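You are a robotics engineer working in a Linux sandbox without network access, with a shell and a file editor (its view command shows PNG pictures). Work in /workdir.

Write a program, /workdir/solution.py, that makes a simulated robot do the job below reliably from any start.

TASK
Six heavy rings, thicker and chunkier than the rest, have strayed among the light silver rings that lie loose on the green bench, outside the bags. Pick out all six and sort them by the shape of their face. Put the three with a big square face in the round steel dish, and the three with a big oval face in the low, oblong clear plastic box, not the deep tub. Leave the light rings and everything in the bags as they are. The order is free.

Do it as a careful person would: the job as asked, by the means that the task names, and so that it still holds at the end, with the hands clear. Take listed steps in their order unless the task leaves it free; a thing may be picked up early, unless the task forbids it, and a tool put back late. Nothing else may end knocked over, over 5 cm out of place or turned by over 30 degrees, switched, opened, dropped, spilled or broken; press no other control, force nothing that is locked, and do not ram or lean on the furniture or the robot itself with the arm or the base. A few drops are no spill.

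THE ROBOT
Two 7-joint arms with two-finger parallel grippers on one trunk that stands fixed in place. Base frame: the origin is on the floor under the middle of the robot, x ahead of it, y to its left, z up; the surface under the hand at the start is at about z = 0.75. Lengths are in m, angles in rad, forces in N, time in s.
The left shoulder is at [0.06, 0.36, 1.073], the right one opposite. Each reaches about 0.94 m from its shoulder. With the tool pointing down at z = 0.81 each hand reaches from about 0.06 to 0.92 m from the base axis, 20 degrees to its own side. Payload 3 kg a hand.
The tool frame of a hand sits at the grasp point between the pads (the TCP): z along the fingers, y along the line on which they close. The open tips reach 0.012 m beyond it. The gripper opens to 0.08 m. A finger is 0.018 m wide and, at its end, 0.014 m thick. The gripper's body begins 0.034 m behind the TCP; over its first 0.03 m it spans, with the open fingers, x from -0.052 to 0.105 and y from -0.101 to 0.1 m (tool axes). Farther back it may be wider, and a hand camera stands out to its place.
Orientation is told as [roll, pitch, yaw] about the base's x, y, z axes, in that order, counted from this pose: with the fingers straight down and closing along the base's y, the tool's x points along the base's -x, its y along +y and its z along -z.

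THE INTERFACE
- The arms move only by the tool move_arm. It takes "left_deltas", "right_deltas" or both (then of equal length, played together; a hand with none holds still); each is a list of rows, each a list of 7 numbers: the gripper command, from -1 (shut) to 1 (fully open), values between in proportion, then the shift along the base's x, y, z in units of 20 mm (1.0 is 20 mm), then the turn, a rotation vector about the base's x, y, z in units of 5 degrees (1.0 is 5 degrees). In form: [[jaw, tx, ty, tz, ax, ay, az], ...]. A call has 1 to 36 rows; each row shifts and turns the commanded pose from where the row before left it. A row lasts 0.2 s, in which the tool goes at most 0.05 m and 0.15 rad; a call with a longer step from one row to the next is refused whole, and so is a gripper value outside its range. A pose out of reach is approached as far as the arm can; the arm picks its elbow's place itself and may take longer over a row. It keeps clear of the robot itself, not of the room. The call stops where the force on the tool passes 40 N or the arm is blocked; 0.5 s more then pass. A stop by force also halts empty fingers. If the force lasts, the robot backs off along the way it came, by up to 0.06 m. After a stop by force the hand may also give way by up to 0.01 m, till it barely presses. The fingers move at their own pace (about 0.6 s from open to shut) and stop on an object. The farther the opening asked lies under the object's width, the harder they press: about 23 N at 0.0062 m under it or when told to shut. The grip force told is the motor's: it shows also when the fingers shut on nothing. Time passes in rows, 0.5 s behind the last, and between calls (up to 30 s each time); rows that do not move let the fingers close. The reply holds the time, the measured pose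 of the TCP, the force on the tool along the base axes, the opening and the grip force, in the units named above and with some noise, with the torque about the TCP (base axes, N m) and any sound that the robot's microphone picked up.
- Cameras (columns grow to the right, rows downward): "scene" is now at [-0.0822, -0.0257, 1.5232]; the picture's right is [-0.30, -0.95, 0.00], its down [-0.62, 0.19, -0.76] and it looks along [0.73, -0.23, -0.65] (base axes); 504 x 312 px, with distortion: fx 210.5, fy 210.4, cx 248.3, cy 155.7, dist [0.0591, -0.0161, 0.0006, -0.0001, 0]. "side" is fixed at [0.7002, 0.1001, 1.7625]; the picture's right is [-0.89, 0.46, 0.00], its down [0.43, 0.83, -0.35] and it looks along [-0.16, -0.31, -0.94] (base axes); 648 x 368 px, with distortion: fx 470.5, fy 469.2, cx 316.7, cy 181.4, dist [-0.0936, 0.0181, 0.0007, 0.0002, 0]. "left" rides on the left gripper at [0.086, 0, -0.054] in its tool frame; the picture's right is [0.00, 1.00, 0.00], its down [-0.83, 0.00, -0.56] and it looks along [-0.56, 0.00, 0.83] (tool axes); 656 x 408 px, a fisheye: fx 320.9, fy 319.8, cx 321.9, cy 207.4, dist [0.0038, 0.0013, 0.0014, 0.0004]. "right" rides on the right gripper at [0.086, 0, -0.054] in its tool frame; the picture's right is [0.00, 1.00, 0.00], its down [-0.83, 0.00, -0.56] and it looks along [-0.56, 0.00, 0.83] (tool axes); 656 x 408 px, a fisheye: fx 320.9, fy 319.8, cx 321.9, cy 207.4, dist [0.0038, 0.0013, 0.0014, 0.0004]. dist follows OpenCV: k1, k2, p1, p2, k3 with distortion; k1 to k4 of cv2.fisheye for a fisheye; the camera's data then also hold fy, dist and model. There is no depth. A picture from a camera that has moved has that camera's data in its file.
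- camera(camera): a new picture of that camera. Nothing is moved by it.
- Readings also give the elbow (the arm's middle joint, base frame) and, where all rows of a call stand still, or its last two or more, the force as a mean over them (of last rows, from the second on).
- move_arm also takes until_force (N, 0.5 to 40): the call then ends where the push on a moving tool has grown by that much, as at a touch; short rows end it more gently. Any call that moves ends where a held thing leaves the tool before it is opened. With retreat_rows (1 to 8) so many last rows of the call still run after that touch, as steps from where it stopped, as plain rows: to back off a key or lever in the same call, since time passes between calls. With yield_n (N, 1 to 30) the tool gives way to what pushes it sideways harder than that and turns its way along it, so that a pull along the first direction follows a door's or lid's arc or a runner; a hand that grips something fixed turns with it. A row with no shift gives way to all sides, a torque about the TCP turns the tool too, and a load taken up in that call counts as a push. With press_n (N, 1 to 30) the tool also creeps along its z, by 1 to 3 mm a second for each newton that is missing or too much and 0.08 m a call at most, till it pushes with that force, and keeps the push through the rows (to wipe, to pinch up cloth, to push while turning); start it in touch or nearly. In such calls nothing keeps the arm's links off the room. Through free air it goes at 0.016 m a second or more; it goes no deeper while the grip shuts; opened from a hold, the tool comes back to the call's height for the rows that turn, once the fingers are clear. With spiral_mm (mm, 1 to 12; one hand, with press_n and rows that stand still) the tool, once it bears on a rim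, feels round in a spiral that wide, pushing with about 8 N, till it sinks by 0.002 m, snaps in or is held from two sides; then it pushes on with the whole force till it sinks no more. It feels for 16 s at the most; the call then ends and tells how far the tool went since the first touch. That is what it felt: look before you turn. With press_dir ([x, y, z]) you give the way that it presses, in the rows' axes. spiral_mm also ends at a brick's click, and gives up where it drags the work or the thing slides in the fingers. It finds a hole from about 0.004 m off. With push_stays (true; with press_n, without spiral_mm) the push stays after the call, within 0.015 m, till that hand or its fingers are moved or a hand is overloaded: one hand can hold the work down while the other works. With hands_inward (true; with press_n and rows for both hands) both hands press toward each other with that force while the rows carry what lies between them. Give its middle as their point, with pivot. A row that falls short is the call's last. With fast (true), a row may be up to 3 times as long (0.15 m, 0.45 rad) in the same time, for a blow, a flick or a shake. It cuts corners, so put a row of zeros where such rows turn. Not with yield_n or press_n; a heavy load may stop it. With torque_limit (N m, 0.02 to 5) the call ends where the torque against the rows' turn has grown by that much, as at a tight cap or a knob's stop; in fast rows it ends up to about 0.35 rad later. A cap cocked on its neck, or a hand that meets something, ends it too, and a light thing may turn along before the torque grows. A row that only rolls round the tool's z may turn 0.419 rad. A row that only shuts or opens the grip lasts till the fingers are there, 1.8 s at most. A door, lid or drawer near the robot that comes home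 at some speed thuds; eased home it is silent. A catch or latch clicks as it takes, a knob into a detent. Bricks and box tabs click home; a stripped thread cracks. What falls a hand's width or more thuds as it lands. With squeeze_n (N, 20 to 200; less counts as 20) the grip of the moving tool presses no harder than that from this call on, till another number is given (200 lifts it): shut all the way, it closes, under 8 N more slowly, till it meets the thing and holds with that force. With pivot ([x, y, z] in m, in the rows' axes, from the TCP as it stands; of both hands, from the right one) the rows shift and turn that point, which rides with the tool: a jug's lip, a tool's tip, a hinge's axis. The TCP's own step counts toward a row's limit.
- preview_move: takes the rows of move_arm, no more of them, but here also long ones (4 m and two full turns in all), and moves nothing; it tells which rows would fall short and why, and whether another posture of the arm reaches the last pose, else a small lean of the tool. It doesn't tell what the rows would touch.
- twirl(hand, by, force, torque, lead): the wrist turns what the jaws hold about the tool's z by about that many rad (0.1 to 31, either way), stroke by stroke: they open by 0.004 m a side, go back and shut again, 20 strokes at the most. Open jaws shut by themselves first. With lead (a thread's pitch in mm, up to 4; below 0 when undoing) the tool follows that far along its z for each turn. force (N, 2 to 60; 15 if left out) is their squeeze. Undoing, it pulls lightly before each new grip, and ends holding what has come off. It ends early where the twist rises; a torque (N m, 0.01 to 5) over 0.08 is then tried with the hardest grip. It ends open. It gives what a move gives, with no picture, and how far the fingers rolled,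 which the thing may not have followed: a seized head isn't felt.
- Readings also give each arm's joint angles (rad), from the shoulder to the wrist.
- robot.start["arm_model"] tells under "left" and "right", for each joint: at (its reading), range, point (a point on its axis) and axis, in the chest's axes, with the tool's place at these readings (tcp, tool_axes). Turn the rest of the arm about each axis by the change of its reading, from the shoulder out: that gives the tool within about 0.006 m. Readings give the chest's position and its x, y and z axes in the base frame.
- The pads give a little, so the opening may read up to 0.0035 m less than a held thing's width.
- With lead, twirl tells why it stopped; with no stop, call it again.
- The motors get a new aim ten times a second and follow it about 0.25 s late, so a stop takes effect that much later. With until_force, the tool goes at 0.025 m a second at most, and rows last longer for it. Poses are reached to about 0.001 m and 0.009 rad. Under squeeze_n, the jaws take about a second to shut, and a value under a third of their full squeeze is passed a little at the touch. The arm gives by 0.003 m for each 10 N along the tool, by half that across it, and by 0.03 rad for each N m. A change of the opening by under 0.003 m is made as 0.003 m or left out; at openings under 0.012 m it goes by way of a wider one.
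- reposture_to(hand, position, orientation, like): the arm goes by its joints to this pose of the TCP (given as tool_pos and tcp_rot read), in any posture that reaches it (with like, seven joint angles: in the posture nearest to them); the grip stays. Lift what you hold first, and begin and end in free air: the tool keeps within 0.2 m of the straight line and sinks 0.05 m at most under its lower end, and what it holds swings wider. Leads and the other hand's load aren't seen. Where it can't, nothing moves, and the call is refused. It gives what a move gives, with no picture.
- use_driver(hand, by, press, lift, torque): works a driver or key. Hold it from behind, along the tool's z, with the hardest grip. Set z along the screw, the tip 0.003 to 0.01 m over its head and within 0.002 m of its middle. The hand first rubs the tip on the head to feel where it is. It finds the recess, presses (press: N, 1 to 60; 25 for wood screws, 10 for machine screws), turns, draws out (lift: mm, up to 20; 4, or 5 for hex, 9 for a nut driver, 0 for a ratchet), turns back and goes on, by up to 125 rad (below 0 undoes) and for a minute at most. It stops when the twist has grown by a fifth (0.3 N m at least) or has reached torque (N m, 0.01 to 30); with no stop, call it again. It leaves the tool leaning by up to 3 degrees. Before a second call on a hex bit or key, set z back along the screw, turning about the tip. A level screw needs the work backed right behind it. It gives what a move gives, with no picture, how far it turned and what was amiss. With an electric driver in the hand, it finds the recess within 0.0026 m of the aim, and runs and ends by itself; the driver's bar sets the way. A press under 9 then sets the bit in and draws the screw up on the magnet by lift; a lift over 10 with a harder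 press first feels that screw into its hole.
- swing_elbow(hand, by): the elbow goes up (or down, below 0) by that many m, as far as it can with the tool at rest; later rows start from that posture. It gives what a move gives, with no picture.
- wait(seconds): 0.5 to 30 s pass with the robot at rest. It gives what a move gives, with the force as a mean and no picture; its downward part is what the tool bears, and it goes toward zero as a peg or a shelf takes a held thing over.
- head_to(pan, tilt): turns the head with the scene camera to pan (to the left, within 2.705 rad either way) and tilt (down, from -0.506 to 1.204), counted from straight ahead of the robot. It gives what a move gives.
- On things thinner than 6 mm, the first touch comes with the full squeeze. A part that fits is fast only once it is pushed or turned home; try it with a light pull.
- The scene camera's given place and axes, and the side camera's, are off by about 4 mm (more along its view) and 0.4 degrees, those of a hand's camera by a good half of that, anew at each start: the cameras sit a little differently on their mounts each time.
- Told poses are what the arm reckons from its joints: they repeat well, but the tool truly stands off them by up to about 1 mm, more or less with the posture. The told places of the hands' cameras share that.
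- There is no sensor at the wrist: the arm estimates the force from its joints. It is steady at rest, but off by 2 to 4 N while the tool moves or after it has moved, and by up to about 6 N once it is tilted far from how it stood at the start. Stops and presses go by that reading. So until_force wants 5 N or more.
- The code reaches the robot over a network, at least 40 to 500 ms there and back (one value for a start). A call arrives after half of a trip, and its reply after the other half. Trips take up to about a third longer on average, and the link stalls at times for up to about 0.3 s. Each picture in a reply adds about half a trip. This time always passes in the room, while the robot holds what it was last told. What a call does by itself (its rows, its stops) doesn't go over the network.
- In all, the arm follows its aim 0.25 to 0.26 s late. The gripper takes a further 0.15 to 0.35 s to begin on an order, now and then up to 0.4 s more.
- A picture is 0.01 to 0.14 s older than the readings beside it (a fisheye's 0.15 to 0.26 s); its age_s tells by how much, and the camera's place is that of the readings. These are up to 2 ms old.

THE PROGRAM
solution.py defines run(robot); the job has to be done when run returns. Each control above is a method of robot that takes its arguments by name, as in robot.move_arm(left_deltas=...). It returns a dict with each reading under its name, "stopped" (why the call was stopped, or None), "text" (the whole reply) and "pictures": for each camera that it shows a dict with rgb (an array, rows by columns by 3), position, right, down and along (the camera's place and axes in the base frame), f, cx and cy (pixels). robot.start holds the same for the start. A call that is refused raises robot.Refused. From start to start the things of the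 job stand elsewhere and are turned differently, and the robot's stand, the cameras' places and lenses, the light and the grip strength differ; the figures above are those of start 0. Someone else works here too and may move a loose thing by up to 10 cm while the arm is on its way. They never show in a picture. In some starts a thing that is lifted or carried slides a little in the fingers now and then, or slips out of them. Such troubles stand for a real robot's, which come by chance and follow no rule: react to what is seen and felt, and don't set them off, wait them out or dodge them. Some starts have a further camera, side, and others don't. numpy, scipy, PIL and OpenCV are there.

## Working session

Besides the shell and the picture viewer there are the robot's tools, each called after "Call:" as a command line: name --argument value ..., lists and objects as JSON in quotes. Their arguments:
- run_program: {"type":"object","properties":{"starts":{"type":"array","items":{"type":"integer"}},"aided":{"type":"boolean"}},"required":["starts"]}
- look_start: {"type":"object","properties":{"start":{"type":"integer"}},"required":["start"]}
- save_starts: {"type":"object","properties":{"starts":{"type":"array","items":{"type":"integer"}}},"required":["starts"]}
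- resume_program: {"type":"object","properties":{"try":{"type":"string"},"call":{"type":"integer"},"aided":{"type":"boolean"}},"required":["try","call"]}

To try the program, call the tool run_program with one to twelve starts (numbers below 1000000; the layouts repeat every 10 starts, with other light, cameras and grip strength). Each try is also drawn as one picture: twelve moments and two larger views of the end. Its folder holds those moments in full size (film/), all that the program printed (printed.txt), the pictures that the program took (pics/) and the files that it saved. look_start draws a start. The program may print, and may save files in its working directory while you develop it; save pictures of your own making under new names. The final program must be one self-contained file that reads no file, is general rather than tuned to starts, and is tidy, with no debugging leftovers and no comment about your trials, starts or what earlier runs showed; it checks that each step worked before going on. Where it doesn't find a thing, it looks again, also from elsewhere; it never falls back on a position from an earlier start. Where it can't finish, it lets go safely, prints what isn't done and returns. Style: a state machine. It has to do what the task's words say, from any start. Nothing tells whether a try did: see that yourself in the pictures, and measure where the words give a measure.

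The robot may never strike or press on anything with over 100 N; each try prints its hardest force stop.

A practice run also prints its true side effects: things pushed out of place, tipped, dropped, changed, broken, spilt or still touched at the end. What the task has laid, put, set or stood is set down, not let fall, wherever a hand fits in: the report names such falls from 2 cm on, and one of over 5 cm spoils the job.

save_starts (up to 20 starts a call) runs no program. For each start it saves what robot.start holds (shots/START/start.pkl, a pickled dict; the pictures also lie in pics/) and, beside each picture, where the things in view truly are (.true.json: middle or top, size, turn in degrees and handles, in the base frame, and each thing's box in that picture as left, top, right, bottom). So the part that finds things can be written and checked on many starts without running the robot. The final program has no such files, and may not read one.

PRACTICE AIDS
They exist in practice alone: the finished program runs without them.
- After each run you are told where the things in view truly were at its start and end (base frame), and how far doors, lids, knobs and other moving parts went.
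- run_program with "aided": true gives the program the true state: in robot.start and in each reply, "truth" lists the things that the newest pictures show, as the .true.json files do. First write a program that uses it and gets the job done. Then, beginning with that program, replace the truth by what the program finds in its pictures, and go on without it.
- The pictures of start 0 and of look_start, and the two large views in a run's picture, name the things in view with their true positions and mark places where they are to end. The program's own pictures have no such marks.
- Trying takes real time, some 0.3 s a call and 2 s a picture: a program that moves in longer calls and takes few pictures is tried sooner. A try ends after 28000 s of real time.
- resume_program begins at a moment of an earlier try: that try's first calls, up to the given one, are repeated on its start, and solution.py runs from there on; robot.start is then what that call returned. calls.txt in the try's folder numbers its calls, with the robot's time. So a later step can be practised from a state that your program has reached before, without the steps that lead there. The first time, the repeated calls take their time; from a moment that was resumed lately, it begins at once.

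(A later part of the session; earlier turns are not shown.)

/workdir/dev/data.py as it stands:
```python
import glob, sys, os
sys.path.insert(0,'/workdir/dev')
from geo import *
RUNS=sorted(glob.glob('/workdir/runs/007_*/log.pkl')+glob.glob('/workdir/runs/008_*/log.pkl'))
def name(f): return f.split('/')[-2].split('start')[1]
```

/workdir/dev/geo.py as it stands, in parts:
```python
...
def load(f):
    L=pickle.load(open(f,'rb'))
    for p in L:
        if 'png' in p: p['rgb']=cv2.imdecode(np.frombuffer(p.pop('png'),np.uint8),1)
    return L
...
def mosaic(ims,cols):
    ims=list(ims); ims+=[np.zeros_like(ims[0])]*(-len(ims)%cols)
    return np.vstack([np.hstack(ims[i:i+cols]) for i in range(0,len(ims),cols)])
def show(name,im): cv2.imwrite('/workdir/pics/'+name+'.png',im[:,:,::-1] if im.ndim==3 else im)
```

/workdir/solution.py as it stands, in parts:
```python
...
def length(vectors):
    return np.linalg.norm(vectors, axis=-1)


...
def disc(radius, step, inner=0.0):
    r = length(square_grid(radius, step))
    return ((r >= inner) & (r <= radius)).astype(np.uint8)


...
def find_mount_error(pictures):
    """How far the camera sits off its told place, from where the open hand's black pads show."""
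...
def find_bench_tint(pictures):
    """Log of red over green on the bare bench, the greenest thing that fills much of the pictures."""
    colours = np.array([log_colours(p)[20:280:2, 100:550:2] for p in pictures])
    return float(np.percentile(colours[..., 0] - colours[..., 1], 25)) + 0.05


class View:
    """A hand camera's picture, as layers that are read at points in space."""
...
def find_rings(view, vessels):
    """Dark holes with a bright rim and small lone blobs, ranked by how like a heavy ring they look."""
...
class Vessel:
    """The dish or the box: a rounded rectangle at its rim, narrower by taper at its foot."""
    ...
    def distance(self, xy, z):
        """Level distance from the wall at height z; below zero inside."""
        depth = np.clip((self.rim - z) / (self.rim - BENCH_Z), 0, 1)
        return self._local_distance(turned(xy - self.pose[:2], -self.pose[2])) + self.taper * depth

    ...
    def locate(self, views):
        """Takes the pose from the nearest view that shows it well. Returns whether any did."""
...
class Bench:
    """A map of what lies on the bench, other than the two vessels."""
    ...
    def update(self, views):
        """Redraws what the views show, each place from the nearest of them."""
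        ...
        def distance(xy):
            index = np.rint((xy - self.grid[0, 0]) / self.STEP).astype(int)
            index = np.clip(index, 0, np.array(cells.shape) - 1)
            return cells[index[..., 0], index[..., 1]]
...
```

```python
    else:                       # staggered: first the middle of one side, then the ends of the other
        slots = combinations(np.linspace(-0.027, 0.027, 7), (-0.0125, 0.0125))
        allowed = arm.yaws(vessel.pose, 0.1)
        yaws = wrap(vessel.pose[2] + math.pi / 2, math.pi) + math.pi * np.arange(-2, 3)
        yaws, slot_cost = yaws[(yaws > allowed.min()) & (yaws < allowed.max())], 8 * np.abs(slots[:, 0])
    leans = arm.leans(vessel.pose)
    i, j, k = combinations(*(np.arange(len(values)) for values in (yaws, leans, slots))).T
    xy = vessel.pose[:2] + turned(slots[k], vessel.pose[2])
    poses = Pose(at_height(xy, 0.0), yaws[i], leans[j])
    opening = arm.opening + RELEASE_PLAY
    fingers, body = (poses.place(points) for points in hand_points(opening))
    over_rim = np.where(vessel.distance(body[..., :2], vessel.rim) < 0.008, body[..., 2], np.inf).min(-1)
    poses.pos[:, 2] = np.maximum(vessel.floor + hang, vessel.rim + 0.0025 - over_rim)
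    cost = (slot_cost[k] + 0.3 * np.abs(poses.yaw - arm.pose.yaw) + 10 * length(poses.lean)
            + 200 * (poses.pos[:, 2] - vessel.floor - hang))
    for ring in contents:
        cost += 200 * np.clip(2.6 * RING_RADIUS - length(xy - ring), 0, None)
        cost += 100 * np.clip(1.4 * RING_RADIUS - length(fingers[..., :2] - ring).min(-1), 0, None)
    return best_pose(arm, poses, cost, opening, clearance)


def plan_detour(arm, goal, clearance):
    """A place to pass by way of, so that the carried ring stays over bare bench; None for the straight way."""
    start, end = arm.pose.pos[:2], goal.pos[:2]
    sideways = turned(end - start, math.pi / 2) / max(length(end - start), 0.01)
    ways = []
    for offset in (0.0, 0.05, -0.05, 0.1, -0.1, 0.15, -0.15):
        via = (start + end) / 2 + offset * sideways
        if offset == 0 or (arm.range_to(via) < 0.76 and via[0] > 0.38):
            track = np.vstack([np.linspace(start, via, 20), np.linspace(via, end, 20)])
            crowding = np.clip(0.035 - clearance(at_height(track, RING_Z)), 0, None).sum()
            ways.append((abs(offset) + crowding, via if offset else None))
    return min(ways, key=lambda way: way[0])[1]


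# ----------------------------------------------------------------------------------------- the job

class State(Enum):
    SURVEY = auto()
    CHOOSE = auto()
    INSPECT = auto()
    IDENTIFY = auto()
    GRASP = auto()
    CARRY = auto()
    PLACE = auto()
    RELAY = auto()
    VERIFY = auto()
    RECOVER = auto()
    FINISH = auto()


class Job:
    """The state machine. Each state is a method of the same name that returns the next state."""
    MOST_STEPS, MOST_IDLE_SURVEYS, MOST_TROUBLES, MOST_PLACING_TRIES = 400, 5, 15, 8

    def __init__(self, robot):
        self.robot = robot
        self.arms = {side: Arm(robot, side) for side in ("left", "right")}
        self.arm = None
        self.vessels = {"square": Vessel("dish", (0.076, 0.076), 0.076, 0.018, 0.7915, 0.764),
                        "oval": Vessel("box", (0.081, 0.045), 0.026, 0.012, 0.81, 0.754)}
        self.bench = Bench(list(self.vessels.values()))
        self.at_first = None        # the map of things before anything was touched
        self.spots = []             # rings still to look at
        self.ring = None            # the ring in hand, or about to be
        self.setbacks = []          # (place, penalty) of looks and grasps that came to nothing
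        self.lost = []              # (place, shape) of rings that slipped and are not found again yet
        self.relayed = None         # (place, side) of a ring that was put down for the other arm
        self.release_pose, self.hang = None, 0.0
        self.survey_due = False
        self.idle_surveys = self.troubles = self.placing_tries = 0

    def run(self):
        state = State.SURVEY
        for _ in range(self.MOST_STEPS):
            if state is State.FINISH or self.troubles > self.MOST_TROUBLES:
                break
            try:
                state = getattr(self, state.name.lower())()
            except Slipped:
                print(f"The {self.ring.shape} ring slipped out of the fingers.")
                self.ring.xy = self.arm.pose.pos[:2]
                state = State.VERIFY
            except (Trouble, self.robot.Refused) as trouble:
                print(f"{state.name}: {trouble}.")
                self.troubles += 1
                state = State.RECOVER
        self.finish()

    # Helpers of the states.

    def missing(self):
        return [shape for shape, vessel in self.vessels.items() if vessel.count < RINGS_PER_SHAPE]

    def penalty(self, xy):
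        return sum(penalty for place, penalty in self.setbacks if length(place - xy) < 0.016)

    def give_up(self, penalty):
        """Leaves the present spot for now; it ranks lower from here on."""
        self.setbacks.append((self.ring.xy, penalty))
        self.ring = None
        self.survey_due |= penalty < 0.3
        return State.CHOOSE

    def look_anew(self):
        """What was seen before no longer holds."""
        print("The ring is not where it was seen; looking again.")
        self.spots.clear()
        return self.give_up(0.1)

    def is_newcomer(self, xy):
        """Whether a thing at this place may be a ring that slipped: it was not there at first."""
        return bool(self.lost) and self.bench.distance_to(self.at_first)(xy) > 0.01

    def use(self, side):
        if self.arm is not self.arms[side]:
            self.arms["left" if side == "right" else "right"].park()
            if self.arm is not None:
                self.arms[side].park(False)
            self.arm = self.arms[side]

    def overview(self, xy, z=0.96):
        """A picture of the surroundings of a place, from well above it."""
        arm = self.arm
        bearing = arm.bearing(xy)
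        place = arm.shoulder[:2] + unit(bearing) * np.clip(arm.range_to(xy) - 0.03, 0.33, 0.69)
        arm.travel(Pose(at_height(place, z), bearing, -0.25 * unit(bearing)))
        if not arm.holding:
            arm.tidy_elbow()
        return arm.look()

    def look_at(self, target, yaw_cost, standoffs, heights):
        arm = self.arm
        pose = plan_view(arm, target, yaw_cost, standoffs, heights, self.bench.clearance(target[:2]))
        via = None
        if arm.holding:
            via = plan_detour(arm, pose, self.bench.clearance(into=self.vessels[self.ring.shape]))
        arm.travel(pose, via)
        return arm.look()

    def look_into(self, vessel, turn=0.0):
        """A close picture in which the vessel is found, looking for it from higher up where it has moved."""
        for attempt in range(4):
            if attempt:
                place = vessel.pose[:2] + (0.0, (0.0, 0.12, -0.12)[attempt - 1])
                if not vessel.locate([self.overview(place, 0.93 + 0.03 * attempt)]):
                    continue
            across = self.arm.pose.yaw if vessel.round else vessel.pose[2] + math.pi / 2
            wanted = self.arm.pose.yaw + turn
            aimed = vessel.pose[:2]
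            view = self.look_at(at_height(aimed, vessel.rim + 0.01),
                                lambda yaw: 6 * wrap(yaw - across, math.pi) ** 2 + 0.3 * wrap(yaw - wanted) ** 2,
                                (0.068, 0.085), (0.86,))
            if vessel.locate([view]):
                if length(vessel.pose[:2] - aimed) < 0.02:
                    return view
                return self.look_into(vessel, turn)
        raise Trouble(f"the {vessel.name} is not to be seen")

    def put_down(self):
        """Sets the held ring down on bare bench that both arms reach."""
        arm = self.arm
        view = self.overview(np.array([0.62, 0.0]))
        for vessel in self.vessels.values():
            vessel.locate([view])
        self.bench.update([view])
        clearance = self.bench.clearance()
        places = combinations(np.arange(0.45, 0.72, 0.02), np.arange(-0.16, 0.17, 0.02))
        places = places[[max(other.range_to(xy) for other in self.arms.values()) < 0.75 for xy in places]]
        self.ring.xy = places[np.argmax(clearance(at_height(places, RING_Z)))]
        pose = plan_grasp(arm, self.ring, clearance, 0.0)
        pose.pos[2] = BENCH_Z + self.hang
        arm.travel(pose.drawn_back(CLEAR_Z))
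        if arm.lower(pose) > 0.012:
            raise Trouble("something is in the way of the ring")
        arm.release()
        arm.rise()

    # The states.

    def survey(self):
        """Looks over the whole bench, from the other side every second time."""
        self.use("right")
        self.arm.rise()
        self.arm.set_opening(OPEN)
        route = SURVEY_ROUTES[self.idle_surveys % len(SURVEY_ROUTES)]
        self.idle_surveys += 1
        self.survey_due = False
        views = [self.overview(place) for place, _ in self.lost]
        for x, y, z, yaw, lean in route:
            self.arm.travel(Pose(np.array([x, y, z]), yaw, np.array([lean, 0.0])))
            views.append(self.arm.look())
        for vessel in self.vessels.values():
            vessel.locate(views)
        if any(vessel.pose is None for vessel in self.vessels.values()):
            return State.SURVEY if self.idle_surveys < self.MOST_IDLE_SURVEYS else State.FINISH
        self.bench.update(views)
        if self.at_first is None:
            self.at_first = self.bench.things.copy()
        self.spots = []
        found = [ring for view in views for ring in find_rings(view, self.vessels.values())]
        for ring in sorted(found, key=lambda ring: -ring.rank):
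            if all(length(ring.xy - other.xy) > 0.018 for other in self.spots):
                self.spots.append(ring)
        return State.CHOOSE

    def choose(self):
        """Picks the spot most like a heavy ring; doubtful ones only after looking from elsewhere."""
        def rank(ring):
            newcomer = ring.rank > 0 and self.is_newcomer(ring.xy)
            return max(ring.rank, (LIKELY + 0.05) * newcomer) - self.penalty(ring.xy)

        self.spots.sort(key=rank)
        best = rank(self.spots[-1]) if self.spots else 0.0
        if best < LIKELY:
            if self.survey_due and self.idle_surveys < self.MOST_IDLE_SURVEYS:
                return State.SURVEY
            if not self.missing():
                return State.FINISH
            if best < POSSIBLE or self.idle_surveys < 2:
                return State.SURVEY if self.idle_surveys < self.MOST_IDLE_SURVEYS else State.FINISH
        self.ring = self.spots.pop()
        return State.INSPECT

    def inspect(self):
        """Looks at the spot from close above: is it a heavy ring, and which way does it face?"""
        ring = self.ring
        side = "right"
        if self.arms["right"].range_to(ring.xy) > max(0.83, self.arms["left"].range_to(ring.xy)):
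            side = "left"
        if self.relayed and length(self.relayed[0] - ring.xy) < 0.12:
            side = self.relayed[1]
        self.use(side)
        arm = self.arm
        arm.rise()
        arm.set_opening(OPEN)
        wide = self.overview(ring.xy)
        for vessel in self.vessels.values():
            vessel.locate([wide])
        self.bench.update([wide])
        wanted = arm.bearing(ring.xy) + (0.0 if self.penalty(ring.xy) == 0 else np.random.uniform(-1.5, 1.5))
        view = self.look_at(at_height(ring.xy, RING_Z), lambda yaw: 0.3 * wrap(yaw - wanted) ** 2,
                            (0.09, 0.07, 0.11), (CLEAR_Z,))
        for vessel in self.vessels.values():
            vessel.locate([view])
        self.bench.update([wide, view])
        score, rim = fit_rim(view, ring.xy, 0.0112)
        bore, _ = bore_and_clutter(view, rim)
        if score > 0.65 and bore > 0.37 and 0.0076 < rim[2] < 0.0109:
            ring.take_rim(rim)
            return State.IDENTIFY
        if self.bench.distance_to(self.bench.things)(ring.xy) > 0.012:
            return self.look_anew()
        if self.is_newcomer(ring.xy) and (score < 0.75 or bore > 0.37):
            return self.identify_by_place()
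        return self.give_up(0.45)

    def identify(self):
        """Reads the ring's face from in front of it."""
        ring = self.ring
        tried = []
        for _ in range(3):
            def yaw_cost(yaw):
                again = sum(2.0 * (np.abs(wrap(yaw - earlier)) < 0.25) for earlier in tried)
                return 4 * wrap(yaw - ring.rim[3] - math.pi) ** 2 + again

            view = self.look_at(at_height(ring.xy, RING_Z), yaw_cost, (0.086, 0.07, 0.055), (0.795, 0.81, 0.83))
            tried.append(self.arm.pose.yaw)
            score, rim = fit_rim(view, ring.rim, 0.006, ring.rim)
            if score > 0.4:
                ring.take_rim(rim)
                ring.shape = read_face(view, rim)
                if ring.shape:
                    return State.GRASP
            elif view.read(at_height(ring.xy + square_grid(0.008, 0.001), RIM_Z), view.thing)[0].mean() < 0.1:
                return self.look_anew()
        if self.is_newcomer(ring.xy):
            return self.identify_by_place()
        last_one = sum(RINGS_PER_SHAPE - self.vessels[shape].count for shape in self.missing()) == 1
        alone = bore_and_clutter(view, ring.rim)[1] < 0.15
        if last_one and alone and ring.rank > LIKELY and self.penalty(ring.xy) > 0:
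            ring.shape, = self.missing()
            return State.GRASP
        return self.give_up(0.3)

    def identify_by_place(self):
        """A ring that slipped may lie any way up: its shape is known, its place is taken from straight above."""
        ring = self.ring
        view = self.look_at(at_height(ring.xy, RING_Z), lambda yaw: 0.0, (0.01, 0.025), (CLEAR_Z + 0.005,))
        self.bench.update([view])
        lump = find_lump(view, ring.xy)
        if lump is None:
            return self.give_up(0.3)
        (ring.xy, ring.across), ring.rim = lump, None
        ring.shape = min(self.lost, key=lambda lost: length(lost[0] - ring.xy))[1]
        return State.GRASP

    def grasp(self):
        """Checks from just above that the ring is still there, takes it and lifts it."""
        arm, ring = self.arm, self.ring
        clearance = self.bench.clearance(ring.xy)
        pose = plan_grasp(arm, ring, clearance, 8 * self.penalty(ring.xy))
        arm.rise()
        arm.set_opening(GRASP_OPENING)
        arm.travel(pose.drawn_back(pose.pos[2] + 0.026))
        view = arm.look()
        middle = at_height(ring.xy, RIM_Z)
        if clearance(middle + (view.eye - middle) * np.linspace(0.1, 0.7, 13)[:, None]).min() > 0.005:
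            if view.read(at_height(ring.xy + square_grid(0.008, 0.001), RIM_Z), view.thing)[0].mean() < 0.15:
                return self.look_anew()
            if ring.rim is not None:
                score, rim = fit_rim(view, ring.rim, 0.012, ring.rim)
                if score > 0.45:
                    shift = rim[:2] - ring.rim[:2]
                    if length(shift) > 0.006:
                        return self.look_anew()
                    pose.pos[:2] += shift / 2
        if arm.lower(pose) > 0.004 or not arm.grip():
            print("The fingers did not get hold of the ring.")
            arm.set_opening(GRASP_OPENING)
            arm.release()
            return self.give_up(0.1)
        self.hang = arm.pose.pos[2] - BENCH_Z
        self.at_first = self.bench.without(self.at_first, ring.xy)
        self.bench.things = self.bench.without(self.bench.things, ring.xy)
        same = [index for index, (_, shape) in enumerate(self.lost) if shape == ring.shape]
        if same and ring.rank is not None and self.is_newcomer(ring.xy):
            del self.lost[min(same, key=lambda index: length(self.lost[index][0] - ring.xy))]
        self.relayed, self.survey_due, self.placing_tries = None, True, 0
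        arm.rise()
        return State.CARRY

    def carry(self):
        """Brings the ring over its vessel and picks a place in it."""
        arm, vessel = self.arm, self.vessels[self.ring.shape]
        self.placing_tries += 1
        if self.placing_tries > self.MOST_PLACING_TRIES:
            return State.FINISH
        if arm.range_to(vessel.pose) > max(0.79, min(other.range_to(vessel.pose) for other in self.arms.values())):
            return State.RELAY
        view = self.look_into(vessel)
        if arm.range_to(vessel.pose) > max(0.79, min(other.range_to(vessel.pose) for other in self.arms.values())):
            return State.RELAY
        self.bench.update([view])
        self.release_pose = plan_release(arm, vessel, vessel.contents(view), self.hang,
                                         self.bench.clearance(into=vessel))
        return State.PLACE

    def place(self):
        """Checks that the vessel stands still, and sets the ring down in it."""
        arm, vessel = self.arm, self.vessels[self.ring.shape]
        planned = vessel.pose
        arm.travel(self.release_pose.drawn_back(CLEAR_Z + 0.005))
        seen = vessel.locate([arm.look()])
        if length(vessel.pose[:2] - planned[:2]) > 0.005 or abs(wrap(vessel.pose[2] - planned[2], math.pi)) > 0.08:
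            return State.CARRY
        if not seen and self.placing_tries < 2:
            return State.CARRY
        if arm.lower(self.release_pose) > 0.012:
            raise Trouble("the hand stopped high above the floor of the " + vessel.name)
        arm.release()
        self.ring.xy = arm.pose.pos[:2]
        return State.VERIFY

    def relay(self):
        """The vessel is out of this arm's reach: leaves the ring for the other arm."""
        self.put_down()
        self.relayed = (self.ring.xy, "left" if self.arm.side == "right" else "right")
        self.lost.append((self.ring.xy, self.ring.shape))
        self.spots.append(Ring(self.ring.xy, 2 * LIKELY))
        return State.CHOOSE

    def verify(self):
        """The ring has left the hand: it counts only where its vessel now shows one more."""
        ring, vessel = self.ring, self.vessels[self.ring.shape]
        self.ring = None
        self.lost.append((ring.xy, ring.shape))
        self.arm.rise()
        self.arm.set_opening(OPEN)
        if vessel.distance(ring.xy, vessel.rim) < 0.08:
            for turn in (0.0, math.pi):
                if len(vessel.contents(self.look_into(vessel, turn))) > vessel.count:
                    vessel.count += 1
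                    self.lost.pop()
                    self.idle_surveys = 0
                    print(f"{ring.shape.capitalize()} ring {vessel.count} lies in the {vessel.name}.")
                    return State.CHOOSE
        self.idle_surveys = 0
        return State.SURVEY

    def recover(self):
        """Draws the hand back from a move that failed and takes the job up again."""
        if self.arm is None:
            return State.SURVEY
        self.arm.rise(0.93)
        if self.arm.holding:
            return State.CARRY
        self.arm.tidy_elbow()
        self.survey_due = True
        return self.give_up(0.15) if self.ring else State.CHOOSE

    def finish(self):
        """Lets go of a ring that is still held, clears the hand and tells what is not done."""
        if self.arm is not None:
            for step in (lambda: self.arm.holding and self.put_down(), lambda: self.arm.rise(0.95)):
                try:
                    step()
                except (Trouble, Slipped, self.robot.Refused) as trouble:
                    print(f"FINISH: {trouble}.")
        for shape in self.missing():
            vessel = self.vessels[shape]
            print(f"Not done: only {vessel.count} of {RINGS_PER_SHAPE} {shape} rings are in the {vessel.name}.")
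        if not self.missing():
            print("Done: three square rings lie in the dish and three oval rings in the box.")


def run(robot):
    Job(robot).run()
```

```text
Existing file was successfully overwritten at /workdir/solution.py
```

```bash
cd /workdir && cat > dev/u1.py <<'E'
import sys,time; sys.path.insert(0,'dev'); sys.path.insert(0,'.')
from data import *
import solution as S, math
np.set_printoptions(suppress=True,linewidth=170,precision=2)
ims=[]
for f in RUNS:
    L=load(f); P=[p for p in L if p['kind']=='survey']; me=S.find_mount_error(P); bt=S.find_bench_tint(P)
    t0=time.time()
    V=[S.View(p,me,bt,0.08) for p in P]
    ves=[S.Vessel("dish", (0.076, 0.076), 0.076, 0.018, 0.7915, 0.764),S.Vessel("box", (0.081, 0.045), 0.026, 0.012, 0.81, 0.754)]
    ok=[v.locate(V) for v in ves]; t1=time.time()
    T={(t['name'],tuple(t['centre'])):t for p in P for t in p['truth']}
    err=[min(np.hypot(*(v.pose[:2]-t['centre'][:2])) for t in T.values() if n in t['name'])*1000 for v,n in zip(ves,('dish','ring box'))]
    B=S.Bench(ves); B.update(V)
    H=np.array([t['centre'][:2] for t in T.values() if 'heavy' in t['name']])
    found=[r for v in V for r in S.find_rings(v,ves)]; spots=[]
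    for r in sorted(found,key=lambda r:-r.rank):
        if all(S.length(r.xy-o.xy)>0.018 for o in spots): spots.append(r)
    d=np.array([S.length(H-r.xy).min() for r in spots]); rk=np.array([r.rank for r in spots])
    print(name(f),me*1000,np.array(err),'heavy',rk[d<0.012],'maxerr',round(d[d<0.012].max()*1000,1),'other',rk[d>=0.012][:4],(rk[d>=0.012]>0.6).sum(),round(t1-t0,1),round(time.time()-t1,1))
    bags=cv2.morphologyEx(B.pale,cv2.MORPH_OPEN,S.disc(0.012,B.STEP))
    im=np.dstack([B.things*255,B.things*255-bags*200,B.things*255-bags*255]).astype(np.uint8)
    for v in ves: im[np.abs(v.distance(B.grid,v.rim))<0.002]=(0,200,255)
    ims.append(cv2.resize(im[::-1,::-1],None,fx=0.8,fy=0.8,interpolation=cv2.INTER_AREA))
show('a',mosaic([ims[i] for i in(0,3,5,6,9,11)],3))
E
python dev/u1.py
```

```text
1 [ 4.23 -0.21  5.35] [2.71 4.32] heavy [1.3  1.3  1.3  1.3  1.21 1.17] maxerr 7.4 other [0.99 0.79 0.62 0.62] 6 1.4 4.7
3 [-1.21  0.43  5.4 ] [0.94 1.65] heavy [1.3  1.3  1.26 1.22 1.17 1.05] maxerr 2.3 other [1.09 0.86 0.81 0.77] 8 1.3 4.8
20 [-0.69 -2.38 -0.32] [3.08 3.34] heavy [1.3  1.3  1.3  1.3  1.3  0.79] maxerr 6.4 other [1.07 0.84 0.76 0.73] 5 1.3 4.7
21 [ 2.1   0.68 -3.22] [0.63 3.49] heavy [1.3  1.3  1.29 1.22 0.95 0.94] maxerr 4.0 other [0.6  0.51 0.44 0.4 ] 0 1.3 4.4
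22 [ 0.55 -0.95 -0.78] [2.84 2.8 ] heavy [1.3  1.3  1.3  1.27 0.9  0.86] maxerr 6.2 other [0.79 0.68 0.54 0.54] 2 1.3 5.0
23 [-0.54 -0.41  1.11] [1.89 0.88] heavy [1.3  1.29 1.29 1.25 1.22 1.17] maxerr 4.6 other [1.07 1.06 0.86 0.82] 9 1.4 5.5
24 [-0.5  -2.37  7.51] [1.36 0.31] heavy [1.3  1.3  1.3  1.3  1.29 1.26] maxerr 2.8 other [1.07 0.91 0.87 0.86] 11 1.3 5.1
25 [ 0.12 -0.28  1.38] [1.81 2.76] heavy [1.3  1.3  1.3  1.3  1.27 1.26] maxerr 2.4 other [0.91 0.8  0.71 0.71] 6 1.3 4.7
26 [-0.14 -1.26  6.08] [2.02 1.9 ] heavy [1.3  1.3  1.3  1.27 1.23 1.07] maxerr 5.3 other [0.73 0.72 0.69 0.62] 4 1.2 4.1
27 [ 2.22 -0.41 -0.52] [1.57 1.31] heavy [1.3  1.3  1.3  1.3  1.29 1.27] maxerr 4.2 other [0.96 0.91 0.81 0.74] 4 1.1 4.4
28 [-0.73  0.04 -0.9 ] [2.96 2.99] heavy [1.3  1.3  1.3  1.3  1.27 1.26] maxerr 4.3 other [0.87 0.86 0.68 0.55] 3 1.2 4.0
29 [ 0.04  1.74 -4.16] [1.76 1.41] heavy [1.3  1.3  1.28 1.22 1.21 1.01] maxerr 3.0 other [0.65 0.63 0.51 0.42] 2 1.1 3.8
32 [-0.67 -1.24 -2.7 ] [2.44 1.85] heavy [1.3  1.3  1.3  1.27 1.08 0.89] maxerr 3.9 other [0.94 0.8  0.75 0.65] 5 1.1 4.4
34 [ 1.52 -2.62 -0.69] [1.04 2.88] heavy [1.3  1.3  1.3  1.3  1.29 1.22] maxerr 2.2 other [1.11 0.85 0.84 0.81] 7 1.2 4.8
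```

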